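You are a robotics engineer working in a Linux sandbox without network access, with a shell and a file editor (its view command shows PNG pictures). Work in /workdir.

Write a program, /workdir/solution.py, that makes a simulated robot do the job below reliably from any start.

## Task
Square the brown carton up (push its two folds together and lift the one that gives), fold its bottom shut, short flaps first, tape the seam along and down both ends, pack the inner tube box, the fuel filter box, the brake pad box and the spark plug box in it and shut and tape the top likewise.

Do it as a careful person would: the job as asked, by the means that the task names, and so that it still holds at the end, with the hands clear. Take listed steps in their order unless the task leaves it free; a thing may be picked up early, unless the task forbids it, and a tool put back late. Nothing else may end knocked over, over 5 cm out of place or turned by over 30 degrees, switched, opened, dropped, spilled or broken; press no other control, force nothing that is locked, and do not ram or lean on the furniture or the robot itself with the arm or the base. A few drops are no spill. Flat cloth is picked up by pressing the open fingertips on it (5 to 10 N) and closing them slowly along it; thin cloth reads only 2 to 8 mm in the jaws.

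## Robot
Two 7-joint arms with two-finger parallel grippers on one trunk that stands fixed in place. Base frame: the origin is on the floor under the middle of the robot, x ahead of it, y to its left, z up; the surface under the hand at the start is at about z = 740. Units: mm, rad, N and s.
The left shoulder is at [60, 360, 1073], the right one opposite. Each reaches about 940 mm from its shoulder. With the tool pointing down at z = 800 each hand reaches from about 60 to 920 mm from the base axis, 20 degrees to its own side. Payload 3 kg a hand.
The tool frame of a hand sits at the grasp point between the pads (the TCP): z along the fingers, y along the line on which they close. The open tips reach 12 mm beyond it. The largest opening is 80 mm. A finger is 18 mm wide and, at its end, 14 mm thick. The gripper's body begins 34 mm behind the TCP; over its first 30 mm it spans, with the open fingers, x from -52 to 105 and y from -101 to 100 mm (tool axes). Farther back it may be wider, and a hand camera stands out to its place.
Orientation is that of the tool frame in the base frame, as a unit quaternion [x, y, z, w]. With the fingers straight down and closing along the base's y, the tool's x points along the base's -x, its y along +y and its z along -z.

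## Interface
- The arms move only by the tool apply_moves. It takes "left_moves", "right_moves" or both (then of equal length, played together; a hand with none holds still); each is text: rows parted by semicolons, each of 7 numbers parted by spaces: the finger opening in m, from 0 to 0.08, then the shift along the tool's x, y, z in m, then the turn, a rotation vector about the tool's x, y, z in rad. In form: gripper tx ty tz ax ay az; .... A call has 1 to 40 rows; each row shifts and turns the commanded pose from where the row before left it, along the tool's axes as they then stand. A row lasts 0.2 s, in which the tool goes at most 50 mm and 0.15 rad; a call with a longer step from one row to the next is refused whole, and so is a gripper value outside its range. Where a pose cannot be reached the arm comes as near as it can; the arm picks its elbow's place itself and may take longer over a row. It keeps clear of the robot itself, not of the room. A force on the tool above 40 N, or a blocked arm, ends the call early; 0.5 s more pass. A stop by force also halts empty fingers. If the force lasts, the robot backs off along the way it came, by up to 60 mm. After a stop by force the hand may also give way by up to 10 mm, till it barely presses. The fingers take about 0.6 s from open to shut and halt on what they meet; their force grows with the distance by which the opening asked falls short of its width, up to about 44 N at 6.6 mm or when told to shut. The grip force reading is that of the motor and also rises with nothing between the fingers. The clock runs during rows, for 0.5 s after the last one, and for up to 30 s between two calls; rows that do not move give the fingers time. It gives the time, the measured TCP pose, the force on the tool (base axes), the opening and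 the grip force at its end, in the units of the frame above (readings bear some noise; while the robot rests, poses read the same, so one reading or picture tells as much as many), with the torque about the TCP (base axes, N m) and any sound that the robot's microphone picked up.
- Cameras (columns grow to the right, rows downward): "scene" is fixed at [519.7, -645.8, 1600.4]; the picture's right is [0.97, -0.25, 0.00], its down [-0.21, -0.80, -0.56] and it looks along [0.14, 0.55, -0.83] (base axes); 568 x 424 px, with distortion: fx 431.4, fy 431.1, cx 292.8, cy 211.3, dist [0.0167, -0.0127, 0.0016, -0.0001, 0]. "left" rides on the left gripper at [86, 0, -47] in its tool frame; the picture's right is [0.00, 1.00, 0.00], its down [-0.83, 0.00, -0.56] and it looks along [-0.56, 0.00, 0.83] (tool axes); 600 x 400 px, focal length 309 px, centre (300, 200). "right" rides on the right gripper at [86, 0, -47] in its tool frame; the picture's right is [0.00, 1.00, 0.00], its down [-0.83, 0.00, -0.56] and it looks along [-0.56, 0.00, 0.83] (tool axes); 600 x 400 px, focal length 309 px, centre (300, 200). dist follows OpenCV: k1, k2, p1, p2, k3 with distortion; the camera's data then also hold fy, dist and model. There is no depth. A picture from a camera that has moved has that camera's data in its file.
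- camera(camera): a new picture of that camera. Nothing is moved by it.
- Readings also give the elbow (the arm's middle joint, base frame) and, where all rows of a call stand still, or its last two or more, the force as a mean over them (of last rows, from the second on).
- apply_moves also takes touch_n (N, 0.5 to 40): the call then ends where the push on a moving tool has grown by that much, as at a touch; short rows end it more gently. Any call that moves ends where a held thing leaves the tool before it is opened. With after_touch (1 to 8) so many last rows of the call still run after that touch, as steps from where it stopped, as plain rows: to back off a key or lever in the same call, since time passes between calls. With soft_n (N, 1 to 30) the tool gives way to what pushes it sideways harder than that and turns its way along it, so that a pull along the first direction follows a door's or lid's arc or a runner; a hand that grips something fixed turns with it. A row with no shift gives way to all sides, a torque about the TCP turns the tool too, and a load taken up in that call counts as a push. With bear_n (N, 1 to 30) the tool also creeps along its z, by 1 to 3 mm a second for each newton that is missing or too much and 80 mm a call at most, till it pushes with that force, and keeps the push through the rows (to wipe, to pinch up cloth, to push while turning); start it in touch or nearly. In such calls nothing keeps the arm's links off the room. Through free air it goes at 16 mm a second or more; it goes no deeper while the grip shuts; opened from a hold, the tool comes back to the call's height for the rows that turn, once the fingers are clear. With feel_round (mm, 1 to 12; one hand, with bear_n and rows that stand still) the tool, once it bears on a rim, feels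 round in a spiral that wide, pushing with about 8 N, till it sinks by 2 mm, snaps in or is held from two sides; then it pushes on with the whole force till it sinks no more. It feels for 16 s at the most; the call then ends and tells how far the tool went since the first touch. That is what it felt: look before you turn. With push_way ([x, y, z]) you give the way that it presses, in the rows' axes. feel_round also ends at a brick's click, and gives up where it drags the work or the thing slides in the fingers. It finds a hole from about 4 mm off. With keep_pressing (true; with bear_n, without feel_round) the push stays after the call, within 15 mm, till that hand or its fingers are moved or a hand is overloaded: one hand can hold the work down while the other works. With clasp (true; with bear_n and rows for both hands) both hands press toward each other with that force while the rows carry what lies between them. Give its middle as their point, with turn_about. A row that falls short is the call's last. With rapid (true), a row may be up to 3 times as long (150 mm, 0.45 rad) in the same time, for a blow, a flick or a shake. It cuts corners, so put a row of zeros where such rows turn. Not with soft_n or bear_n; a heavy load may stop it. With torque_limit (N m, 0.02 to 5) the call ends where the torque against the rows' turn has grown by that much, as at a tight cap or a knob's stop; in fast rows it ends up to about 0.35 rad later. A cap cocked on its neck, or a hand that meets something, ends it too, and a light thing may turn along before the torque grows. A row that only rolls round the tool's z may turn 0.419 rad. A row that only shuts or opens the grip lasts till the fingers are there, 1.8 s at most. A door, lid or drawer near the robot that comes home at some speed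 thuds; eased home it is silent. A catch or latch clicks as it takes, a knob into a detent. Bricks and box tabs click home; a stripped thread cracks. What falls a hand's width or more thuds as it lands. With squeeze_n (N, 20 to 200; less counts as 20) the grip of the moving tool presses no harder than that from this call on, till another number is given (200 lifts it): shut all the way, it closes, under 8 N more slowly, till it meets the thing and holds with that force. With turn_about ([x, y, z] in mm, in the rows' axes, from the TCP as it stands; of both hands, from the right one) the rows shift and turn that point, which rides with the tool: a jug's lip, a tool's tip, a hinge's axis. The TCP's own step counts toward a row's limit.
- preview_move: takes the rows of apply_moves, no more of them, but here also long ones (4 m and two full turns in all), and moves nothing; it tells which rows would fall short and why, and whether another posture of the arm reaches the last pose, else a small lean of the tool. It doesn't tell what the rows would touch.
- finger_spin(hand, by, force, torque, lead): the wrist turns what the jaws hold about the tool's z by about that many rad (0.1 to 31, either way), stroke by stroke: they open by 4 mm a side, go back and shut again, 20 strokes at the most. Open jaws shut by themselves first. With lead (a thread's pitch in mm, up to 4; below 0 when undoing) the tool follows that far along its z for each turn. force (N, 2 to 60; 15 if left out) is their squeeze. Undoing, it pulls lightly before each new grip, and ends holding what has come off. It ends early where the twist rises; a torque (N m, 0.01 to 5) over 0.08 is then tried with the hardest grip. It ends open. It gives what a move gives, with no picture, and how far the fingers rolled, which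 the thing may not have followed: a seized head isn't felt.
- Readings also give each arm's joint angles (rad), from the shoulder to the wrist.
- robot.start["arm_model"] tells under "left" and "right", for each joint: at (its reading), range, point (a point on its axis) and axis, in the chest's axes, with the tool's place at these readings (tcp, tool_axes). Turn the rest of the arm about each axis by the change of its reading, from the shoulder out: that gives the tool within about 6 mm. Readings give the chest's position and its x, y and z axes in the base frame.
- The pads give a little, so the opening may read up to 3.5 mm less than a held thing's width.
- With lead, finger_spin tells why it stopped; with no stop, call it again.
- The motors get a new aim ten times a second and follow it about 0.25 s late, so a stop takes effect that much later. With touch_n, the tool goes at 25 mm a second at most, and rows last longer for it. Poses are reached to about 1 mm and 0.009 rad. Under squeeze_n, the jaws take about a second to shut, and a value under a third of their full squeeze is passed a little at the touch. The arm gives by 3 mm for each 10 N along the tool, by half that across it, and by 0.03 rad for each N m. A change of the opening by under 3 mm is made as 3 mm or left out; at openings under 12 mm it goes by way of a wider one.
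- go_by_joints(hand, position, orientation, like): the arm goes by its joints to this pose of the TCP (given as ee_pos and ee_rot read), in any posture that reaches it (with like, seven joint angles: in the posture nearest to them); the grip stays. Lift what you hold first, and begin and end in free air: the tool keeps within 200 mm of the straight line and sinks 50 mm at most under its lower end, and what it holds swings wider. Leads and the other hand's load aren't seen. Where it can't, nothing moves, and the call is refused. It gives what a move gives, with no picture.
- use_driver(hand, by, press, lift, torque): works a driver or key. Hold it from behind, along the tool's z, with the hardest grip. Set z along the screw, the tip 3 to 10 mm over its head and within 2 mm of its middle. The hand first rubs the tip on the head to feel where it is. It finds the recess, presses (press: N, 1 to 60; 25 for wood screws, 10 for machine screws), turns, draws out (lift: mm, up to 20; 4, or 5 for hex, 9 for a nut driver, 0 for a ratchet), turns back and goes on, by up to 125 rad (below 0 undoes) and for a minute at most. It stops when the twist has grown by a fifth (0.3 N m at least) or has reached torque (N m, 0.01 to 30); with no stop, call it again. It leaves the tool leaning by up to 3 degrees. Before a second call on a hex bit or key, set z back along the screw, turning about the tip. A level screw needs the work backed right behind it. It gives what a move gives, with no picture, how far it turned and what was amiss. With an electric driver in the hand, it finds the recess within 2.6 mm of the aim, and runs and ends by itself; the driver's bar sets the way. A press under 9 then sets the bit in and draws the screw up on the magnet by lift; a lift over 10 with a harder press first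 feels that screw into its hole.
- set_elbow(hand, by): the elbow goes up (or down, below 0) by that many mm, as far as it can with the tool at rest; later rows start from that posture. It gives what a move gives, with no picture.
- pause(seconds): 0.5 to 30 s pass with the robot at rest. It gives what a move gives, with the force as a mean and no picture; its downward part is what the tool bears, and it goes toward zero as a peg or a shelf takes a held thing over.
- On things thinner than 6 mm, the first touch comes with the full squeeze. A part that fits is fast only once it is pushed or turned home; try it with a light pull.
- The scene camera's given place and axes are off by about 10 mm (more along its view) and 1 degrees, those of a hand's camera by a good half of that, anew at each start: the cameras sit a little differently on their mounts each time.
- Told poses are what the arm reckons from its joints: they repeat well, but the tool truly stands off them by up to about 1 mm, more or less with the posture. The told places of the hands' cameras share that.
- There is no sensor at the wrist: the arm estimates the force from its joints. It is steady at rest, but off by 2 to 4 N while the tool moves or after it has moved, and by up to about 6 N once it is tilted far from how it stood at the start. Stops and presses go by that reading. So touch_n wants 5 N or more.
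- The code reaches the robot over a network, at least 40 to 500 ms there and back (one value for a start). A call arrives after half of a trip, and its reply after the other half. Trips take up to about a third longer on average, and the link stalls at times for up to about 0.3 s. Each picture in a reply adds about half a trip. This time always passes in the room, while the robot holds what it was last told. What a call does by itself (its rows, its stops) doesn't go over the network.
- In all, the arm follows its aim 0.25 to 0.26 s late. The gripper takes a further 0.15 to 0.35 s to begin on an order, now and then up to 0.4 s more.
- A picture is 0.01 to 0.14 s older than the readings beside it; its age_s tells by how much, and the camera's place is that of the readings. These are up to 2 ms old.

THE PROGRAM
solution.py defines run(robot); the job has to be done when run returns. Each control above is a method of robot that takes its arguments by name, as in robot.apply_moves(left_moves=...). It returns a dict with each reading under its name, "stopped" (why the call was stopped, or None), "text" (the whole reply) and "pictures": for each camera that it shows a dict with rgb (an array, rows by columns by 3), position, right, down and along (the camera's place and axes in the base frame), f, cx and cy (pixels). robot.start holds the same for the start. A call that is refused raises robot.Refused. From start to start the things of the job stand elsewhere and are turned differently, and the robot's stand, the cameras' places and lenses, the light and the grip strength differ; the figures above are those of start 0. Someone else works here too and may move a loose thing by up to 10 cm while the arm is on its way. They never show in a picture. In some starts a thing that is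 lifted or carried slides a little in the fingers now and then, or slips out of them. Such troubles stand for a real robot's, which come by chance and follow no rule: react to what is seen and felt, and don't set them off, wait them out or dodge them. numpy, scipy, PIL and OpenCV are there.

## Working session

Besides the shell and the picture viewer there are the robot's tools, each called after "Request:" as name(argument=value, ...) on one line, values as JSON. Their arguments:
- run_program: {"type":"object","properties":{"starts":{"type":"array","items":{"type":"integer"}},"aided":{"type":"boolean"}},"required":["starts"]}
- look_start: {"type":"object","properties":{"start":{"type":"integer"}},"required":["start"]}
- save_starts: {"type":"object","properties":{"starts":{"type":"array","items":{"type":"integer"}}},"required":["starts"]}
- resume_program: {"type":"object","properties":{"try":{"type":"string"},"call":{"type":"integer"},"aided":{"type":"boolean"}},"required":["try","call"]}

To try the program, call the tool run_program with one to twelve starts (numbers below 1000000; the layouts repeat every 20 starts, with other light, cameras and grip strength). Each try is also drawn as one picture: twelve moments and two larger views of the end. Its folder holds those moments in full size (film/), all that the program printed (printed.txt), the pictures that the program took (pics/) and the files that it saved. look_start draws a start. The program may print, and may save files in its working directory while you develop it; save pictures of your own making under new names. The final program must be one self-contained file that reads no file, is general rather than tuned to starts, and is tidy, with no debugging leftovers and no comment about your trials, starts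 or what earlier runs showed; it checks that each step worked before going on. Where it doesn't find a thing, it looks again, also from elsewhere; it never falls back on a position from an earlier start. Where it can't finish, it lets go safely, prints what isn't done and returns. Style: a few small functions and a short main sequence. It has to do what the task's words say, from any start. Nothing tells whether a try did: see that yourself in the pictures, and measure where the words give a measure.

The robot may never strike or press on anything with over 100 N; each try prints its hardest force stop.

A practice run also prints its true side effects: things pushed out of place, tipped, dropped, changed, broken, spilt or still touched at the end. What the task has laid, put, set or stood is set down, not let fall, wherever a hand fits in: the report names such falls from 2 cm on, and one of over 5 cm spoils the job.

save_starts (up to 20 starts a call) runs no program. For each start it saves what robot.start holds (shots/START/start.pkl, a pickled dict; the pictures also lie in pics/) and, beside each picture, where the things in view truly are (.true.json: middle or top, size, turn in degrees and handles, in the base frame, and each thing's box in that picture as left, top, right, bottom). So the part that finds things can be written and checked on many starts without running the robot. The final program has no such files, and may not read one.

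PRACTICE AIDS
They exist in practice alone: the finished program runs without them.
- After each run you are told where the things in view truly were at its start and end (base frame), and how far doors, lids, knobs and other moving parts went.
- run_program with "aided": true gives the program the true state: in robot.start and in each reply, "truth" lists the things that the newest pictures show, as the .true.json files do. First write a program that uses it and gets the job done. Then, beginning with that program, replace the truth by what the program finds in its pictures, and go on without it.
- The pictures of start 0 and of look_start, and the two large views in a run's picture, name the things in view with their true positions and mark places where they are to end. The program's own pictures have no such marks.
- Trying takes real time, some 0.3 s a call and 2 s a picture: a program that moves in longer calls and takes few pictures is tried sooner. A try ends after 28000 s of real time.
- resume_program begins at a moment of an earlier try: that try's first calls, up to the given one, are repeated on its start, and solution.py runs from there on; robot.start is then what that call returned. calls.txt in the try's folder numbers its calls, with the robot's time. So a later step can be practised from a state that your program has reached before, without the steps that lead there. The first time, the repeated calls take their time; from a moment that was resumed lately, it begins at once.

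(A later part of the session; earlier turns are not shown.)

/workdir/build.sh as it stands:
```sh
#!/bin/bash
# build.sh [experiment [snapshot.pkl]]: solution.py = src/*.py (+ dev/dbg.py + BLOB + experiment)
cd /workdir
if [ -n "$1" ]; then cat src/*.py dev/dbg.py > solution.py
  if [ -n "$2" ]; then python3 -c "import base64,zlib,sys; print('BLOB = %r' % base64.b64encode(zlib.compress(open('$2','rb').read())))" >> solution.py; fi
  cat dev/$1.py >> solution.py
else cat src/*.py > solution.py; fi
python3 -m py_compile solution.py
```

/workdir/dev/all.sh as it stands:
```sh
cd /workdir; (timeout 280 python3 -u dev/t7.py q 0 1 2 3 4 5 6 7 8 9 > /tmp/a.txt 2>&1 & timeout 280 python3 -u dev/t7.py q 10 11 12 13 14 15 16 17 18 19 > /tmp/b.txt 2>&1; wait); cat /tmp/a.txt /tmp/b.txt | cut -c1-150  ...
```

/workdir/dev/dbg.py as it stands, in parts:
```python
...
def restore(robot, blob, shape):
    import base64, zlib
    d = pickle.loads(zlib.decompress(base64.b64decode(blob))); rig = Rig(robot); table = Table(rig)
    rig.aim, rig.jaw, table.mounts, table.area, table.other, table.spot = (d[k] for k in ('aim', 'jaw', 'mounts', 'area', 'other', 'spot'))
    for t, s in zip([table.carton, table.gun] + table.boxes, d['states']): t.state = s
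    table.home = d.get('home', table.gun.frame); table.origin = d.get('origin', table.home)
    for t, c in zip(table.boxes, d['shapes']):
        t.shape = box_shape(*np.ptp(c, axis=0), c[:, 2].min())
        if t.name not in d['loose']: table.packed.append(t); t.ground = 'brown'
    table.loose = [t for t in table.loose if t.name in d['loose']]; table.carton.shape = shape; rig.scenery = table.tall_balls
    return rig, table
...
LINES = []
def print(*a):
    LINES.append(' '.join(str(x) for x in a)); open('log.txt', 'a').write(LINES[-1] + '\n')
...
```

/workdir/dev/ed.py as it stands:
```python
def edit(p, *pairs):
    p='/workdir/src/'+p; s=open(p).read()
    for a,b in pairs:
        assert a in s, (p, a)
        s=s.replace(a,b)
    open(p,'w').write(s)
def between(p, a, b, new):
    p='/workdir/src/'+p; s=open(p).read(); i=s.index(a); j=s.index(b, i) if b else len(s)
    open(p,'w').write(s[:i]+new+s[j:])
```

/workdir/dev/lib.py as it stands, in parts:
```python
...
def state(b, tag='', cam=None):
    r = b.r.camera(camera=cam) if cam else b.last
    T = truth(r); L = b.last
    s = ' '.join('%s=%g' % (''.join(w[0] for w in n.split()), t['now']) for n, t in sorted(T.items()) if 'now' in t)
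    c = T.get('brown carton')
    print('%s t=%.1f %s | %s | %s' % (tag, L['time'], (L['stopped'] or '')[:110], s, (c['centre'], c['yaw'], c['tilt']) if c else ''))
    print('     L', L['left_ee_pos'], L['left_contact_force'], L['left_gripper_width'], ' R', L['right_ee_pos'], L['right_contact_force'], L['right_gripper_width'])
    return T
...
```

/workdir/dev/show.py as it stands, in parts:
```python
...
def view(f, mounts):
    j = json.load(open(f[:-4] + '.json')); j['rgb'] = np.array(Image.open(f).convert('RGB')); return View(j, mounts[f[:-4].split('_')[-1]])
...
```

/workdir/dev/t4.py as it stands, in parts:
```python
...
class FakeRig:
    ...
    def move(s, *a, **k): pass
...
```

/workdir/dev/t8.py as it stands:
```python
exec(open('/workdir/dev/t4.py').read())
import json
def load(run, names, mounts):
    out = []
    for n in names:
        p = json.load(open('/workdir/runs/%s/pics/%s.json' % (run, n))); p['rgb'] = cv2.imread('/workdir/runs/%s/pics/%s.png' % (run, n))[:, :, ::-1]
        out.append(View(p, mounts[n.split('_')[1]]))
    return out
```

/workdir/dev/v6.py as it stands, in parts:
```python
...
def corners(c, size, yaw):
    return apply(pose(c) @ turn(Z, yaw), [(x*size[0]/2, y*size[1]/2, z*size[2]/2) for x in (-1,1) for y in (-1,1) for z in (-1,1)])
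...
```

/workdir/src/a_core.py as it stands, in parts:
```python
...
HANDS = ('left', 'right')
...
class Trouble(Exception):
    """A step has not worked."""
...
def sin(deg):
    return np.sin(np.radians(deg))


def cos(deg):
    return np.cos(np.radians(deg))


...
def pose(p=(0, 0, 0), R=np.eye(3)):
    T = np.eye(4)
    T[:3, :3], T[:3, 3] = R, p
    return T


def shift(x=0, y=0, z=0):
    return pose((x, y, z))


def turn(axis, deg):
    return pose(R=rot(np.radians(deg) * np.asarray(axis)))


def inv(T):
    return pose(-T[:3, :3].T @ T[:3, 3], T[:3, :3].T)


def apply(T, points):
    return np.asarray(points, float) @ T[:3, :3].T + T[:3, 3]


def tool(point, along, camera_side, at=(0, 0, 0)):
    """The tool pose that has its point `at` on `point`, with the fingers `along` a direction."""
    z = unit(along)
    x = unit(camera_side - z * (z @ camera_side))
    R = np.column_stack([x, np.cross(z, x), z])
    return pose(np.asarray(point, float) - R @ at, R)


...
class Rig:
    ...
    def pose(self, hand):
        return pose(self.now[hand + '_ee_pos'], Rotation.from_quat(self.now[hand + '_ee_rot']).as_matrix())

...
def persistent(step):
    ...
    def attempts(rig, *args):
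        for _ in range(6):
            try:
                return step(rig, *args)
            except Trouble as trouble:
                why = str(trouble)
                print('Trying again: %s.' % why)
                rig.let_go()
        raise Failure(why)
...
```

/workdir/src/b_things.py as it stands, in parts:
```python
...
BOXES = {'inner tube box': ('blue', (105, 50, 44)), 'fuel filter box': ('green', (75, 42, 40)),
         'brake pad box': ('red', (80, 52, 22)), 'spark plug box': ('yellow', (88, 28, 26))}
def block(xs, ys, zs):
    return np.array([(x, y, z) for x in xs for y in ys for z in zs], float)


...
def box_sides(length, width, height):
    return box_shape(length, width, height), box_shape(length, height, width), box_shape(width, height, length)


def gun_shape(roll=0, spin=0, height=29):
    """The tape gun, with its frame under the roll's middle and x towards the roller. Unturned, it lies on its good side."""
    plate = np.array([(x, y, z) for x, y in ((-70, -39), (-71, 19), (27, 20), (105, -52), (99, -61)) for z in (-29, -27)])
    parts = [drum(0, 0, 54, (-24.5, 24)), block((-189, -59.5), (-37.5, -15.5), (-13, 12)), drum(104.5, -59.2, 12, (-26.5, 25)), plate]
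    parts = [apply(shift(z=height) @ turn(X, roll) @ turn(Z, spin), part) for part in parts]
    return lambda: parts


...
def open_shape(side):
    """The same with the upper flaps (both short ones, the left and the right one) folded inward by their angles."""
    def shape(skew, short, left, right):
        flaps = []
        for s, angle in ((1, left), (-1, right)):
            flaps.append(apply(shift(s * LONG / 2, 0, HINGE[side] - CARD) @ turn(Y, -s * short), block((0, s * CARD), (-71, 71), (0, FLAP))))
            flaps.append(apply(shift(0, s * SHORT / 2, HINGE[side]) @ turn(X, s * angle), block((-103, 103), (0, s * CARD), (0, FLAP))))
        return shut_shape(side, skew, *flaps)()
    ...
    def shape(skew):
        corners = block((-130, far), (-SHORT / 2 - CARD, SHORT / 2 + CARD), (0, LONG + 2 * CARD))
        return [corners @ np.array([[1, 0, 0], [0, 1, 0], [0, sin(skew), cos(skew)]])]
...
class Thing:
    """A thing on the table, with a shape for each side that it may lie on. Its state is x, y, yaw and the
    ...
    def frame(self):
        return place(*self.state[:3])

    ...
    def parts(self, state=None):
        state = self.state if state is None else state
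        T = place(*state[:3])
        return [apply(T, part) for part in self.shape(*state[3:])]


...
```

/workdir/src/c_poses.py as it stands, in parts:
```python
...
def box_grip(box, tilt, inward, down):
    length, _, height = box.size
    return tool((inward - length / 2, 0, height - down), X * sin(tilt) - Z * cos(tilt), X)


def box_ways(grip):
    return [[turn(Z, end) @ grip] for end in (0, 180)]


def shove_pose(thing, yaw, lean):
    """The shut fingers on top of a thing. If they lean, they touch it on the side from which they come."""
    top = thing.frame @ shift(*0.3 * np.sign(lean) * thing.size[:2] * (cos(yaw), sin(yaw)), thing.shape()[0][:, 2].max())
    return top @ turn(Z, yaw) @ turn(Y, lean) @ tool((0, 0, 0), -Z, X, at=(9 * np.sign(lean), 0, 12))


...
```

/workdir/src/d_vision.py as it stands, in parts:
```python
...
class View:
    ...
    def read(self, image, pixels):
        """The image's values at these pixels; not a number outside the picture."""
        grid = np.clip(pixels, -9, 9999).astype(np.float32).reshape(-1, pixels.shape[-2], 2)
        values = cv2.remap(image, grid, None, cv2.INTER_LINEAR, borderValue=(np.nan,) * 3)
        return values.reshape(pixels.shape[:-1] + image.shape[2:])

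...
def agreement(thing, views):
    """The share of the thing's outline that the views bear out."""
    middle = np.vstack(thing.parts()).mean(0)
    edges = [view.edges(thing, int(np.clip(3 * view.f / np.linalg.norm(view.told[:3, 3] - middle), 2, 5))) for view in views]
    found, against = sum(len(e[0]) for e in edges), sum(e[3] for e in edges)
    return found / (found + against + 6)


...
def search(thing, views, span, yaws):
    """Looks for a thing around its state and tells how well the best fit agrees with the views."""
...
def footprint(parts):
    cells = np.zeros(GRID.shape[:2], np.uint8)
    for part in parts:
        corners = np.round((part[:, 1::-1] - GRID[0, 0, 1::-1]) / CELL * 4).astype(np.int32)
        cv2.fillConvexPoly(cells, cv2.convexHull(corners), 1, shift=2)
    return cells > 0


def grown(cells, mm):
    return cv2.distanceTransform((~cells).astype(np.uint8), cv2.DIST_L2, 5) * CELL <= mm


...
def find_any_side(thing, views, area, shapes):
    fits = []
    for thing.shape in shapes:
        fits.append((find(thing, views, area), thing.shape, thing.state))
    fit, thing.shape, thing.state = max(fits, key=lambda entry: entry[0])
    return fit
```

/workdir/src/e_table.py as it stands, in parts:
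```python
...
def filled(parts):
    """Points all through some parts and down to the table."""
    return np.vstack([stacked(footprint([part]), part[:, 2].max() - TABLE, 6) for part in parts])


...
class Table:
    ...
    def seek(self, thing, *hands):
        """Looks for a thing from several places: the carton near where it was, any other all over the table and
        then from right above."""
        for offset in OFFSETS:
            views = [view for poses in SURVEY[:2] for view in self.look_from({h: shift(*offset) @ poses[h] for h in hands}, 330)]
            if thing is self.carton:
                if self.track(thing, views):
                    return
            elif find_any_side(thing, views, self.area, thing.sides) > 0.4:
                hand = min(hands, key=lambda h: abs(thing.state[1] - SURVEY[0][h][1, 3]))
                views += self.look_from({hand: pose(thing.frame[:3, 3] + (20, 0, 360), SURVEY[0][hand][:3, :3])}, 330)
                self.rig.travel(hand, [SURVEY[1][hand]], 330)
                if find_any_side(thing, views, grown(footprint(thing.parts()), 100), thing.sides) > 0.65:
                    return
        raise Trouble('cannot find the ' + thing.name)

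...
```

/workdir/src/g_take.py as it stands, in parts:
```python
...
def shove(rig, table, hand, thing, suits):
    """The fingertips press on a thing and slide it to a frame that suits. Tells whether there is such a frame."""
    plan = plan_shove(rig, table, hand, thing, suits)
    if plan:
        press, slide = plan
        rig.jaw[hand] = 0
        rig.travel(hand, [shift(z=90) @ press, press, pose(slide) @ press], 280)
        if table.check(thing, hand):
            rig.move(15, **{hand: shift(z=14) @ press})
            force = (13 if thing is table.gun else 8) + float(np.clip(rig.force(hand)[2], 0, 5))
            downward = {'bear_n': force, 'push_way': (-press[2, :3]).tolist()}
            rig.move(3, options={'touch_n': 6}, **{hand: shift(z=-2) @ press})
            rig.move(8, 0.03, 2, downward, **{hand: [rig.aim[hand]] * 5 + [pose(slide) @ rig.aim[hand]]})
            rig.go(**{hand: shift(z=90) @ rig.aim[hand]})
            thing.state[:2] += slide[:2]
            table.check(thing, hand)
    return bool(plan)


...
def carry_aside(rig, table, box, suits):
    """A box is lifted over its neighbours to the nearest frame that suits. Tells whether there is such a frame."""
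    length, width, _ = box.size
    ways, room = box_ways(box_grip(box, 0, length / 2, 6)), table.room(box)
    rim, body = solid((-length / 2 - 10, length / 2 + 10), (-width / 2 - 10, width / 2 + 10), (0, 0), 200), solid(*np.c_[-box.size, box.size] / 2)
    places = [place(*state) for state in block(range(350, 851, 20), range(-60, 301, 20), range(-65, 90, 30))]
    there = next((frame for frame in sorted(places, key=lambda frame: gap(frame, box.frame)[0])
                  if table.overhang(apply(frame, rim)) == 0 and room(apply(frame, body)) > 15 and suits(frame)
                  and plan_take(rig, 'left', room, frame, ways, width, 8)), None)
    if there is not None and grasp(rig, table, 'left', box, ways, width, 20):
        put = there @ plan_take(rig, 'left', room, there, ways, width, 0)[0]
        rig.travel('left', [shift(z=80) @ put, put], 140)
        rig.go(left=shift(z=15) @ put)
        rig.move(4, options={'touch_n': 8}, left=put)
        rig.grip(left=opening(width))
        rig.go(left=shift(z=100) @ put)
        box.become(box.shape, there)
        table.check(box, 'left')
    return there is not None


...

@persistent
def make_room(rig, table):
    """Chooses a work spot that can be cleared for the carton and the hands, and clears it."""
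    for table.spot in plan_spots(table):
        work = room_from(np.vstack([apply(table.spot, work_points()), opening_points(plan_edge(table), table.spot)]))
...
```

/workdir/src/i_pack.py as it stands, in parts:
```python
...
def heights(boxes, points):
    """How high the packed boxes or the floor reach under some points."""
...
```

Request:
resume_program(try="110_start314", call=12, aided=true)

```text
start 314: the program ran to its end; ended at 35 s after 5 calls; force stops 1, the hardest at 40 N; side effects: none; picture: runs/111_start314/film.png
truly, at the start (base frame, mm): brown carton middle [645.0, -213.0, 742.0], turned -78.0 degrees; inner tube box middle [742.0, -41.0, 762.0], turned -15.0 degrees; brown carton inside top [597.0, -223.0, 818.0], turned -78.0 degrees; fuel filter box middle [592.0, 31.0, 760.0], turned 165.0 degrees; brake pad box middle [691.0, 73.0, 751.0], turned -71.0 degrees; spark plug box middle [567.0, -56.0, 753.0], turned -166.0 degrees; brown carton back bottom flap middle [585.0, -379.0, 751.0], turned to 0.0 degrees (shut 90.0, open 0.0); brown carton front bottom flap middle [553.0, -232.0, 742.0], turned to 0.0 degrees (shut 90.0, open 0.0); brown carton left bottom flap middle [551.0, -202.0, 748.0], turned to 0.0 degrees (shut 90.0, open 0.0); brown carton right bottom flap middle [595.0, -408.0, 744.0], turned to -0.0 degrees (shut 90.0, open 0.0); brown carton back wall middle [676.0, -359.0, 751.0], turned to 178.0 degrees (shut 90.0, open 0.0); brown carton left wall middle [639.0, -183.0, 748.0], turned to 2.0 degrees (shut 90.0, open 0.0); brown carton right wall middle [683.0, -389.0, 744.0], turned to 2.0 degrees (shut 90.0, open 0.0); brown carton left top flap middle [727.0, -165.0, 748.0], turned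 to 0.0 degrees (shut 90.0, open 0.0); brown carton front top flap middle [737.0, -193.0, 742.0], turned to 0.0 degrees (shut 90.0, open 0.0); brown carton back top flap middle [768.0, -340.0, 751.0], turned to 0.0 degrees (shut 90.0, open 0.0)
truly, at the end (base frame, mm): brown carton middle [645.0, -213.0, 742.0], turned -78.0 degrees; inner tube box middle [742.0, -41.0, 762.0], turned -15.0 degrees; brown carton inside top [597.0, -223.0, 818.0], turned -78.0 degrees; fuel filter box middle [592.0, 31.0, 760.0], turned 165.0 degrees; brake pad box middle [691.0, 73.0, 751.0], turned -71.0 degrees; spark plug box middle [567.0, -56.0, 753.0], turned -166.0 degrees; brown carton left top flap middle [727.0, -165.0, 748.0], turned to 0.0 degrees (shut 90.0, open 0.0); brown carton front top flap middle [737.0, -193.0, 742.0], turned to 0.0 degrees (shut 90.0, open 0.0); brown carton left wall middle [639.0, -183.0, 748.0], turned to 2.0 degrees (shut 90.0, open 0.0); brown carton back bottom flap middle [585.0, -379.0, 751.0], turned to 0.0 degrees (shut 90.0, open 0.0); brown carton right bottom flap middle [595.0, -408.0, 744.0], turned to -0.0 degrees (shut 90.0, open 0.0); brown carton right wall middle [683.0, -389.0, 744.0], turned to 2.0 degrees (shut 90.0, open 0.0); brown carton back wall middle [676.0, -359.0, 751.0], turned to 178.0 degrees (shut 90.0, open 0.0); brown carton left bottom flap middle [551.0, -202.0, 748.0], turned to 0.0 degrees (shut 90.0, open 0.0); brown carton front bottom flap middle [553.0, -232.0, 742.0], turned to 0.0 degrees (shut 90.0, open 0.0); brown carton right top flap middle [771.0, -370.0, 744.0], turned to -0.0 degrees (shut 90.0, open 0.0)
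truly, parts that move: brown carton back bottom flap turns from 90 (shut) to 0 (open) degrees: 0 at the start, 0 to 0 on the way, 0 at the end; brown carton front bottom flap turns from 90 (shut) to 0 (open) degrees: 0 at the start, 0 to 0 on the way, 0 at the end; brown carton left bottom flap turns from 90 (shut) to 0 (open) degrees: 0 at the start, 0 to 0 on the way, 0 at the end; brown carton right bottom flap turns from 90 (shut) to 0 (open) degrees: -0 at the start, -0 to -0 on the way, -0 at the end; brown carton back wall turns from 90 (shut) to 0 (open) degrees: 178 at the start, 178 to 178 on the way, 178 at the end; brown carton left wall turns from 90 (shut) to 0 (open) degrees: 2 at the start, 2 to 2 on the way, 2 at the end; brown carton right wall turns from 90 (shut) to 0 (open) degrees: 2 at the start, 2 to 2 on the way, 2 at the end; brown carton left top flap turns from 90 (shut) to 0 (open) degrees: 0 at the start, 0 to 0 on the way, 0 at the end
[[ -0.8   0.    0.5 712.9]
 [  0.    1.   -0.  -38.1]
 [ -0.5  -0.   -0.8 812.4]
 [  0.    0.    0.    1. ]]
[-0.6  0.6  1.6] [712.9 -38.1 812.4]
[-1.5  0.8  0.7] [712.3 -38.4 802. ]
0 [-1.3  0.4  1. ] [712.3 -38.2 800.8] 801.41 None
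1 [-1.1  0.2  1.4] [712.4 -38.4 799.7] 800.42 None
2 [-1.   0.1  2.4] [712.4 -38.4 799.3] 799.43 None
   #5 t=35 stopped in row 3 (left hand): the force on the tool passed its limit at 40 N (the readings are from after the stop); the commanded pose is now the measured one
3 [-0.3 -0.5  1.8] [711.7 -38.4 799.5] 799.5 stopped in row 3 (left hand): the force on the tool passed its limit at 40 N (the readings are from after the stop); the commanded pose is now the measured one
```

```bash
cd /workdir && cp -r src old/src_110 && cat dev/t4.py | head -20; python3 - <<'E'
exec(open('/workdir/dev/ed.py').read())
edit('b_things.py',
("""def gun_shape(""", '''def askew_shape(corners):
    """A box that rests on something else: pitched, rolled and with its middle at the height z."""
    return lambda pitch, roll, z: [apply(shift(z=z) @ turn(Y, pitch) @ turn(X, roll), corners - corners.mean(0))]


def gun_shape('''))
edit('c_poses.py',
("""    top = thing.frame @ shift(*0.3 * np.sign(lean) * thing.size[:2] * (cos(yaw), sin(yaw)), thing.shape()[0][:, 2].max())
""","""    top = thing.frame @ shift(*0.3 * np.sign(lean) * thing.size[:2] * (cos(yaw), sin(yaw)), np.sort(thing.shape()[0][:, 2])[-4:].mean())
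"""))
edit('d_vision.py',
('''    """The share of the thing's outline that the views bear out."""''', '''    """The share of the thing's outline that the views bear out. It counts only if the thing's own colour shows along it."""'''),
("""    return found / (found + against + 6)
""", """    own = sum(np.nansum(view.read(view.masks[thing.colour], e[2] - 3 * e[1])) for view, e in zip(views, edges) if len(e[0]))
    return min(found, 12 * own) / (found + against + 6)
"""),
("""    fit, thing.shape, thing.state = max(fits, key=lambda entry: entry[0])
    return fit
""", '''    fit, thing.shape, thing.state = max(fits, key=lambda entry: entry[0])
    return fit


def find_askew(box, views, fit):
    """If a box agrees with the views clearly better when it is tilted or raised, it is given that shape."""
    best, first = (fit + 0.1, box.shape, box.state), box.state
    box.shape = askew_shape(box.sides[0]()[0])
    for angles in block((-25, 0, 25), range(0, 180, 30), [35]):
        box.state = np.r_[first, angles]
        found = search(box, views, 30, range(-90, 90, 15))
        best = max(best, (found, lambda parts=box.shape(*box.state[3:]): parts, box.state[:3]), key=lambda entry: entry[0])
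    _, box.shape, box.state = best
    return agreement(box, views)
'''))
edit('g_take.py',
("""shift(z=-2) @ press})
            rig.move(8, 0.03, 2, downward, **{hand: [rig.aim[hand]] * 5 +""", """shift(z=3) @ press})
            rig.move(8, 0.03, 2, downward, **{hand: [rig.aim[hand]] * 10 +"""))
E
cat > dev/t14.py <<'E'
exec(open('/workdir/dev/t8.py').read())
import pickle, time, glob
run='110_start301'
d=pickle.load(open('/workdir/runs/%s/snap_258.pkl'%run,'rb'))
views=load(run,['328_left','329_right','332_left','333_right','335_left'],d['mounts'])
for name,(colour,size) in list(BOXES.items())[1:]:
    box=Thing(name,colour,*box_sides(*size))
    t=time.time(); f=find_any_side(box,views[:4],d['area'],box.sides); print(name,f,box.state,box.size,time.time()-t)
    t=time.time(); f=find_any_side(box,views,grown(footprint(box.parts()),100),box.sides); print(f,box.state,box.size,time.time()-t)
    t=time.time(); f=find_askew(box,views,f); print('askew',f,box.state,box.size,box.shape in box.sides,np.sort(box.shape()[0][:,2]).round(),time.time()-t)
E
./build.sh && python3 dev/t14.py
```

```text
__name__ = 'x'; exec(open('/workdir/dev/t1.py').read())
import os
class FakeRig:
    def __init__(s, pics): s.pics = list(pics); s.robot = s; s.arm = ARM
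    def move(s, *a, **k): pass
    def camera(s, camera): return {'pictures': {camera: s.pics.pop(0)}}
    def joints(s, h): return Q0[h]
def tables():
    out = {}
    for f in sorted(glob.glob('/workdir/runs/0[56][50]_*/survey.pkl')):
        n = int(f.split('start')[1][:2]) - 20; c = '/workdir/dev/table%d.pkl' % n
        t = Table(FakeRig(pickle.load(open(f, 'rb'))['pics']))
        if os.path.exists(c):
            st, t.area, t.other = pickle.load(open(c, 'rb'))
            for th, s in zip([t.carton] + t.loose, st): th.state = s
        else:
            t.survey(); pickle.dump(([th.state for th in [t.carton] + t.loose], t.area, t.other), open(c, 'wb'))
        out[n] = t; t.origin = t.home = t.gun.frame
    return out
def sketch(t, extra=(), scale=1.4):
fuel filter box 0.6623376623376623 [531.52  77.88  -3.16] [75. 42. 40.] 0.9095747470855713
0.6936936936936937 [532.01  77.1   -4.78] [75. 42. 40.] 1.2053425312042236
askew 0.9340659340659341 [528.48  78.93  -6.85] [86.55 41.29 74.13] False [-4. -3. 32. 32. 33. 34. 69. 70.] 2.447561740875244
brake pad box 0.9375 [548.62 164.43  -4.42] [80. 52. 22.] 0.5140886306762695
0.9562043795620438 [548.59 163.81  -4.29] [80. 52. 22.] 0.7262825965881348
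askew 0.9562043795620438 [548.59 163.81  -4.29] [80. 52. 22.] True [ 0.  0.  0.  0. 22. 22. 22. 22.] 2.3621203899383545
spark plug box 0.9104477611940298 [488.    72.86 -96.73] [88. 28. 26.] 0.4293174743652344
0.9393939393939394 [487.99  72.2  -96.66] [88. 28. 26.] 0.5590689182281494
askew 0.9393939393939394 [487.99  72.2  -96.66] [88. 28. 26.] True [ 0.  0.  0.  0. 26. 26. 26. 26.] 2.3172194957733154
```

```bash
cd /workdir && python3 - <<'E'
exec(open('/workdir/dev/ed.py').read())
edit('e_table.py',
("""                if find_any_side(thing, views, grown(footprint(thing.parts()), 100), thing.sides) > 0.65:
""","""                fit = find_any_side(thing, views, grown(footprint(thing.parts()), 100), thing.sides)
                if (find_askew(thing, views, fit) if thing in self.boxes and fit < 0.85 else fit) > 0.65:
"""))
edit('g_take.py', ("rig.move(15, **{hand: shift(z=14) @ press})", "rig.move(15, **{hand: shift(z=25) @ press})"))
edit('i_pack.py',
('''@persistent
def pack_box(rig, table, box):
    hand = 'left' if apply(inv(table.carton.frame), box.frame[:3, 3])[1] > -60 else 'right'
''','''def shove_flat(rig, table, hand, box):
    """A box that lies askew is slid off whatever it rests on."""
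    room, body = table.room(box), apply(inv(box.frame), filled(box.parts()))
    shove(rig, table, hand, box, lambda frame: room(apply(frame, body)) > 15)
    table.seek(box, *HANDS)


@persistent
def pack_box(rig, table, box):
    hand = 'left' if apply(inv(table.carton.frame), box.frame[:3, 3])[1] > -60 else 'right'
    if box.shape not in box.sides:
        shove_flat(rig, table, hand, box)
        raise Trouble('the %s was lying askew' % box.name)
'''))
edit('a_core.py', ("""        for _ in range(6):
            try:
                return step""", """        for _ in range(9):
            try:
                return step"""))
E
cat > dev/e31.py <<'E'
def run(robot):
    rig, table = restore(robot, BLOB, open_shape('top'))
    rig.aim = {h: rig.pose(h) for h in HANDS}; rig.jaw = {h: 60 for h in HANDS}
    try:
        table.seek(table.boxes[1], *HANDS); print('seek', table.boxes[1].state, table.boxes[1].size)
        for box in table.boxes[1:]: pack_box(rig, table, box)
    except Exception: print('Error', traceback.format_exc()[-600:])
    builtins.print('\n'.join(l[:190] for l in LINES))
E
./build.sh e31 runs/110_start301/snap_258.pkl
```

```text
(no output)
```

Request:
resume_program(try="110_start301", call=298, aided=true)

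```text
start 301: the program ran to its end; ended at 841 s after 131 calls; force stops 0; side effects: none; picture: runs/112_start301/film.png
truly, at the start (base frame, mm): brown carton middle [636.0, -125.0, 742.0], turned -59.0 degrees; inner tube box middle [682.0, 71.0, 762.0], turned 164.0 degrees; brown carton inside top [593.0, -151.0, 818.0], turned -59.0 degrees; fuel filter box middle [777.0, 184.0, 760.0], turned 27.0 degrees; brake pad box middle [548.0, 164.0, 751.0], turned -5.0 degrees; spark plug box middle [489.0, 73.0, 753.0], turned 83.0 degrees; brown carton back bottom flap middle [634.0, -302.0, 751.0], turned to 0.0 degrees (shut 90.0, open 0.0); brown carton front bottom flap middle [556.0, -174.0, 742.0], turned to 0.0 degrees (shut 90.0, open 0.0); brown carton right bottom flap middle [653.0, -325.0, 744.0], turned to -0.0 degrees (shut 90.0, open 0.0); brown carton left bottom flap middle [543.0, -146.0, 748.0], turned to 0.0 degrees (shut 90.0, open 0.0); brown carton back wall middle [714.0, -253.0, 751.0], turned to 178.0 degrees (shut 90.0, open 0.0); brown carton left wall middle [620.0, -99.0, 748.0], turned to 2.0 degrees (shut 90.0, open 0.0); blue tape gun middle [661.0, -525.0, 769.0], turned 30.0 degrees; brown carton back top flap middle [794.0, -204.0, 751.0], turned to 0.0 degrees (shut 90.0, open 0.0); brown carton front top flap middle [716.0, -76.0, 742.0], turned to 0.0 degrees (shut 90.0, open 0.0); brown carton left top flap middle [697.0, -52.0, 748.0], turned to 0.0 degrees (shut 90.0, open 0.0)
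truly, at the end (base frame, mm): brown carton middle [512.0, -137.0, 797.0], turned 26.0 degrees; inner tube box middle [555.0, -231.0, 769.0], turned -154.0 degrees; fuel filter box middle [511.0, -188.0, 768.0], turned 24.0 degrees; brake pad box middle [544.0, -231.0, 802.0], turned 25.0 degrees; spark plug box middle [540.0, -177.0, 799.0], turned -157.0 degrees; brown carton left top flap middle [452.0, -252.0, 887.0], turned to 0.2 degrees (shut 90.0, open 0.0); brown carton front top flap middle [498.0, -109.0, 874.0], turned to -56.0 degrees (shut 90.0, open 0.0); brown carton back top flap middle [598.0, -302.0, 874.0], turned to -56.6 degrees (shut 90.0, open 0.0); brown carton right top flap middle [644.0, -159.0, 887.0], turned to 0.0 degrees (shut 90.0, open 0.0); brown carton left wall middle [452.0, -252.0, 797.0], turned to 87.5 degrees (shut 90.0, open 0.0); brown carton back wall middle [585.0, -273.0, 797.0], turned to 92.5 degrees (shut 90.0, open 0.0); brown carton right wall middle [645.0, -159.0, 797.0], turned to 87.5 degrees (shut 90.0, open 0.0); brown carton left bottom flap middle [486.0, -234.0, 746.0], turned to 89.9 degrees (shut 90.0, open 0.0); brown carton front bottom flap middle [529.0, -172.0, 742.0], turned to 90.2 degrees (shut 90.0, open 0.0); brown carton back bottom flap middle [568.0, -238.0, 742.0], turned to 90.2 degrees (shut 90.0, open 0.0); brown carton right bottom flap middle [611.0, -177.0, 746.0], turned to 89.9 degrees (shut 90.0, open 0.0)
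truly, parts that move: brown carton back bottom flap turns from 90 (shut) to 0 (open) degrees: 0 at the start, -56.2 to 90.3 on the way, 90.2 at the end; brown carton front bottom flap turns from 90 (shut) to 0 (open) degrees: 0 at the start, -55.1 to 90.3 on the way, 90.2 at the end; brown carton right bottom flap turns from 90 (shut) to 0 (open) degrees: -0 at the start, -0 to 90 on the way, 89.9 at the end; brown carton left bottom flap turns from 90 (shut) to 0 (open) degrees: 0 at the start, 0 to 90 on the way, 89.9 at the end; brown carton back wall turns from 90 (shut) to 0 (open) degrees: 178 at the start, 60 to 178 on the way, 92.5 at the end; brown carton left wall turns from 90 (shut) to 0 (open) degrees: 2 at the start, 2 to 120 on the way, 87.5 at the end; brown carton back top flap turns from 90 (shut) to 0 (open) degrees: 0 at the start, -87.3 to 2.6 on the way, -56.6 at the end; brown carton front top flap turns from 90 (shut) to 0 (open) degrees: 0 at the start, -86.6 to 2.9 on the way, -56 at the end
lying askew.
  #33 t=652 see fuel True 0.91 was [535.6  77.8  -6.1] is [536.8  77.   -6.4] true [535.  79. 173.  34.  90.] 
   #35 t=655 stopped in row 5 (left hand): the force on the tool changed by as much as was asked; the commanded pose now lies on the row's line, as far along as the tool got
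  #38 t=660 see fuel True 0.83 was [571.8  77.   -6.4] is [540.6  78.4  -8.5] true [542.  79. 173.  21.  90.] 
== shove fuel filter box True [ 5.   0.6 -2.4]
Trying again: the fuel filter box was lying askew.
  #53 t=689 see fuel True 0.91 was [542.2  78.   -7.4] is [541.1  77.5  -7. ] true [542.  79. 173.  21.  90.] 
  #58 t=696 see carton True 0.97 was [ 551.4 -201.2   25.9] is [ 551.4 -204.4   26.5   -1.9    0.6  -52.8  -56.5] true None bbf=90 btf=-57 fbf=90 ftf=-56 rbf=90
  #63 t=708 see fuel True 0.83 was [ 519.3 -190.3   26.5] is [ 512.8 -184.5   23.9] true [ 511. -185.   24.   28.   90.] 
== pack_box fuel filter box done at call 63 t=708
  #65 t=715 see brake True 0.94 was [548.9 164.6  -4.4] is [547.6 164.   -4.5] true [548. 164.  -5.  11.   0.] 
  #70 t=723 see brake True 0.94 was [567.6 164.   -4.5] is [567.2 162.8  -4.5] true [568. 163.  -5.  11.   0.] 
== shove brake pad box True [18.2 -1.8 -0.1]
Trying again: the brake pad box was lying askew.
  #85 t=753 see brake True 0.94 was [568.5 163.2  -4.4] is [570.8 164.   -4.5] true [568. 163.  -5.  11.   0.] 
  #90 t=760 see carton True 0.97 was [ 551.4 -204.4   26.5] is [ 549.1 -201.3   25.8   -1.9   -0.3  -53.1  -56.5] true [ 548.  -202.5   25. ] btf=-56 fbf=90 ftf=-56 lw=88 rbf=90
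  #95 t=772 see brake True 0.87 was [ 547.9 -226.3   25.8] is [ 546.6 -230.3   25.7] true [ 544. -231.   25.   62.    0.] 
== pack_box brake pad box done at call 95 t=772
  #99 t=779 see spark True 0.94 was [489.5  73.1  82.7] is [485.8  73.4  83.9] true [486.  74.  84.  13.   0.] 
  #104 t=787 see spark True 0.94 was [505.8  73.4  83.9] is [505.8  72.8  83.9] true [506.  73.  83.  13.   0.] 
== shove spark plug box True [16.4 -0.4  1.2]
Trying again: the spark plug box was lying askew.
  #119 t=819 see spark True 0.93 was [506.9  72.2  83.5] is [508.4  70.6  83.7] true [506.  73.  83.  13.   0.] 
  #124 t=826 see carton True 0.97 was [ 549.1 -201.3   25.8] is [ 549.3 -204.6   26.3   -2.1    0.6  -53.1  -56. ] true None btf=-57 fbf=90 ftf=-56 lbf=90 rbf=90
  #131 t=841 see spark True 0.76 was [ 536.8 -177.3   26.3] is [ 529.2 -182.3   23.4] true [ 540. -177. -157.   59.    5.] 
== pack_box spark plug box done at call 131 t=841
```

```bash
cd /workdir && head -12 runs/112_start301/log.txt | cut -c1-200; sed -i "s/        t.shape = box_shape(\*np.ptp(c, axis=0), c\[:, 2\].min())/        if t.name not in d['loose']: t.shape = box_shape(*np.ptp(c, axis=0), c[:, 2].min())/" dev/dbg.py; grep -n "t.shape = box_shape" dev/dbg.py
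```

```text
seek [529.2  78.9  -7.1] [85.3 43.1 68.2]
  #13 t=613 see fuel True 0.91 was [529.2  78.9  -7.1] is [531.   77.9  -6.8] true [529.  80. 173.  36.  90.] 
   #15 t=616 stopped in row 4 (left hand): the force on the tool changed by as much as was asked; the commanded pose now lies on the row's line, as far along as the tool got
  #18 t=621 see fuel True 0.92 was [566.   77.9  -6.8] is [536.8  77.2  -6.7] true [535.  79. 173.  34.  90.] 
== shove fuel filter box True [ 7.5 -1.7  0.4]
Trying again: the fuel filter box was lying askew.
  #33 t=652 see fuel True 0.91 was [535.6  77.8  -6.1] is [536.8  77.   -6.4] true [535.  79. 173.  34.  90.] 
   #35 t=655 stopped in row 5 (left hand): the force on the tool changed by as much as was asked; the commanded pose now lies on the row's line, as far along as the tool got
  #38 t=660 see fuel True 0.83 was [571.8  77.   -6.4] is [540.6  78.4  -8.5] true [542.  79. 173.  21.  90.] 
== shove fuel filter box True [ 5.   0.6 -2.4]
Trying again: the fuel filter box was lying askew.
  #53 t=689 see fuel True 0.91 was [542.2  78.   -7.4] is [541.1  77.5  -7. ] true [542.  79. 173.  21.  90.] 
52:        if t.name not in d['loose']: t.shape = box_shape(*np.ptp(c, axis=0), c[:, 2].min())
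```

```bash
cd /workdir && python3 - <<'E'
exec(open('/workdir/dev/ed.py').read())
between('i_pack.py', 'def shove_flat', '@persistent\ndef pack_box', '')
edit('i_pack.py', ("""        shove_flat(rig, table, hand, box)
""", """        carry_aside(rig, table, box, lambda frame: True)
        table.seek(box, *HANDS)
"""))
edit('g_take.py',
("""    length, width, _ = box.size
    ways, room = box_ways(box_grip(box, 0, length / 2, 6)), table.room(box)
""", """    (length, width, _), heights = box.size, box.shape()[0][:, 2]
    ways, room = box_ways(tool((0, 0, max(heights.mean() + 5, heights.max() - 26)), -Z, X)), table.room(box)
"""),
("""options={'touch_n': 8}, left=put)
""", """options={'touch_n': 8}, left=shift(z=-max(0, heights.min())) @ put)
"""))
edit('g_take.py', ("_), heights = box.size", "_), zs = box.size"), ("max(heights.mean() + 5, heights.max() - 26)", "max(zs.mean() + 5, zs.max() - 26)"), ("max(0, heights.min())", "max(0, zs.min())"))
E
sed -i 's/for box in table.boxes\[1:\]/for box in table.boxes[1:2]/' dev/e31.py; ./build.sh e31 runs/110_start301/snap_258.pkl
```

```text
(no output)
```

Request:
resume_program(try="110_start301", call=298, aided=true)

```text
start 301: the program ran to its end; ended at 674 s after 49 calls; force stops 0; side effects: fuel filter box was let fall 3 cm into its place; picture: runs/113_start301/film.png
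truly, at the start (base frame, mm): brown carton middle [636.0, -125.0, 742.0], turned -59.0 degrees; inner tube box middle [682.0, 71.0, 762.0], turned 164.0 degrees; brown carton inside top [593.0, -151.0, 818.0], turned -59.0 degrees; fuel filter box middle [777.0, 184.0, 760.0], turned 27.0 degrees; brake pad box middle [548.0, 164.0, 751.0], turned -5.0 degrees; spark plug box middle [489.0, 73.0, 753.0], turned 83.0 degrees; brown carton back bottom flap middle [634.0, -302.0, 751.0], turned to 0.0 degrees (shut 90.0, open 0.0); brown carton front bottom flap middle [556.0, -174.0, 742.0], turned to 0.0 degrees (shut 90.0, open 0.0); brown carton right bottom flap middle [653.0, -325.0, 744.0], turned to -0.0 degrees (shut 90.0, open 0.0); brown carton left bottom flap middle [543.0, -146.0, 748.0], turned to 0.0 degrees (shut 90.0, open 0.0); brown carton back wall middle [714.0, -253.0, 751.0], turned to 178.0 degrees (shut 90.0, open 0.0); brown carton left wall middle [620.0, -99.0, 748.0], turned to 2.0 degrees (shut 90.0, open 0.0); blue tape gun middle [661.0, -525.0, 769.0], turned 30.0 degrees; brown carton back top flap middle [794.0, -204.0, 751.0], turned to 0.0 degrees (shut 90.0, open 0.0); brown carton front top flap middle [716.0, -76.0, 742.0], turned to 0.0 degrees (shut 90.0, open 0.0); brown carton left top flap middle [697.0, -52.0, 748.0], turned to 0.0 degrees (shut 90.0, open 0.0)
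truly, at the end (base frame, mm): brown carton middle [513.0, -135.0, 797.0], turned 25.0 degrees; inner tube box middle [555.0, -229.0, 769.0], turned -154.0 degrees; brown carton inside top [546.0, -204.0, 748.0], turned 25.0 degrees; fuel filter box middle [524.0, -186.0, 767.0], turned 26.0 degrees; brake pad box middle [548.0, 164.0, 751.0], turned -5.0 degrees; spark plug box middle [488.0, 74.0, 753.0], turned 83.0 degrees; brown carton left top flap middle [452.0, -249.0, 887.0], turned to 0.2 degrees (shut 90.0, open 0.0); brown carton back top flap middle [598.0, -299.0, 874.0], turned to -56.5 degrees (shut 90.0, open 0.0); brown carton front top flap middle [499.0, -106.0, 874.0], turned to -56.0 degrees (shut 90.0, open 0.0); brown carton right top flap middle [645.0, -157.0, 887.0], turned to 0.0 degrees (shut 90.0, open 0.0); brown carton back wall middle [584.0, -271.0, 797.0], turned to 92.5 degrees (shut 90.0, open 0.0); brown carton left wall middle [452.0, -249.0, 797.0], turned to 87.5 degrees (shut 90.0, open 0.0); brown carton right wall middle [645.0, -157.0, 797.0], turned to 87.5 degrees (shut 90.0, open 0.0); brown carton left bottom flap middle [486.0, -231.0, 746.0], turned to 89.9 degrees (shut 90.0, open 0.0); brown carton back bottom flap middle [568.0, -236.0, 742.0], turned to 90.2 degrees (shut 90.0, open 0.0); brown carton front bottom flap middle [529.0, -169.0, 742.0], turned to 90.2 degrees (shut 90.0, open 0.0)
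truly, parts that move: brown carton back bottom flap turns from 90 (shut) to 0 (open) degrees: 0 at the start, 0 to 90.2 on the way, 90.2 at the end; brown carton front bottom flap turns from 90 (shut) to 0 (open) degrees: 0 at the start, 0 to 90.2 on the way, 90.2 at the end; brown carton right bottom flap turns from 90 (shut) to 0 (open) degrees: -0 at the start, -0 to 89.9 on the way, 89.9 at the end; brown carton left bottom flap turns from 90 (shut) to 0 (open) degrees: 0 at the start, 0 to 89.9 on the way, 89.9 at the end; brown carton back wall turns from 90 (shut) to 0 (open) degrees: 178 at the start, 92.5 to 178 on the way, 92.5 at the end; brown carton left wall turns from 90 (shut) to 0 (open) degrees: 2 at the start, 2 to 87.5 on the way, 87.5 at the end; brown carton back top flap turns from 90 (shut) to 0 (open) degrees: 0 at the start, -56.7 to 0 on the way, -56.5 at the end; brown carton front top flap turns from 90 (shut) to 0 (open) degrees: 0 at the start, -86.2 to 0 on the way, -56 at the end
seek [529.   79.5  -7.5] [86.  40.1 73. ]
  #13 t=610 see fuel True 0.92 was [529.   79.5  -7.5] is [529.5  81.2  -6.5] true [529.  80. 173.  36.  90.] 
  #22 t=622 see fuel True 0.82 was [570.  80. -35.] is [571.2  82.4 -38.5] true [564.  84. 145.  21.  90.] 
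== carry_aside fuel filter box done at call 22 t=622
Trying again: the fuel filter box was lying askew.
  #39 t=655 see fuel True 0.94 was [563.7  83.9 -35. ] is [563.3  84.6 -34.6] true [564.  84. 145.  21.  90.] 
  #44 t=662 see carton True 0.97 was [ 551.4 -201.2   25.9] is [ 551.8 -204.5   26.6   -2.     0.1  -53.3  -56.4] true [ 551.  -205.5   26. ] btf=-57 fbf=90 ftf=-56 lbf=90 lw=88 rbf=90
  #49 t=674 see fuel True 0.79 was [ 526.7 -186.8   26.6] is [ 526.6 -186.    25.4] true [ 524. -186.   26.   27.   90.] 
== pack_box fuel filter box done at call 49 t=674
```

```bash
cd /workdir && ./build.sh full && bash dev/all.sh | cut -c1-260; ./build.sh full
```

```text
L 0;shove spark [47 82];spot [ 550 -201] 3s;
L 1;spot [ 550 -201] 1s;
L 2;shove tape [ 0 -50];spot [ 550 -201] 3s;
L 3;shove tape [ 9 -33];shove inner [20 0];shove fuel [62 16];shove brake [56 56];spot [ 550 -201] 10s;drag [-15. 0. 0.];
L 4;shove spark [-25 43];shove brake [20 0];spot [ 550 -201] 4s;
L 5;shove tape [-25 -43];spot [ 550 -201] 3s;drag [ 15. -15. 0.];
L 6;shove brake [12 48];spot [ 590 -163] 2s;
L 7;spot [ 550 -201] 1s;
L 8;spot [ 550 -201] 1s;drag [-15. 15. 0.];
L 9;shove spark [82 47];shove inner [106 28];spot [ 550 -201] 5s;drag [-30. 0. 0.];
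L 10;shove inner [ 91 -24];spot [ 550 -201] 3s;
L 11;shove tape [ 9 -33];shove brake [-9 33];shove inner [56 56];shove spark [ 70 121];spot [ 550 -201] 10s;drag [-15. 15. 0.];!! pack_box brake pad box t=546 ease (0.03, 'l201') near (25, 'hand', 'fore', 204) room (25, 'l195') hops 1;
L 12;spot [ 550 -201] 1s;
L 13;shove tape [ 17 -30];spot [ 550 -201] 6s;drag [ 0. 15. 0.];!! square_up t= 69 ease (0.5, 'l11') near (135, 'fore', 'fore', 10) room (3, 'l12') hops 0;
L 14;shove inner [56 32];shove fuel [ 9 33];carry spark [770 100 -35];spot [ 580 -173] 11s;
L 15;spot [ 530 -218] 1s;drag [15. 0. 0.];!! pack_box brake pad box t=475 ease (0.01, 'l178') near (35, 'hand', 'fore', 181) room (25, 'l172') hops 1;
L 16;shove inner [14 14];shove spark [-10 17];carry spark [451 -77 -86];shove spark [-20 77];spot [ 550 -201] 10s;
L 17;spot [ 550 -201] 1s;drag [-15. 0. 0.];!! pack_box brake pad box t=478 ease (0.03, 'l173') near (68, 'hand', 'fore', 179) room (25, 'l173') hops 1;
L 18;shove inner [ 0 95];shove spark [149 40];shove inner [10 17];spot [ 550 -201] 7s;drag [-30. 15. -0.];
L 19;spot [ 550 -201] 1s;
```

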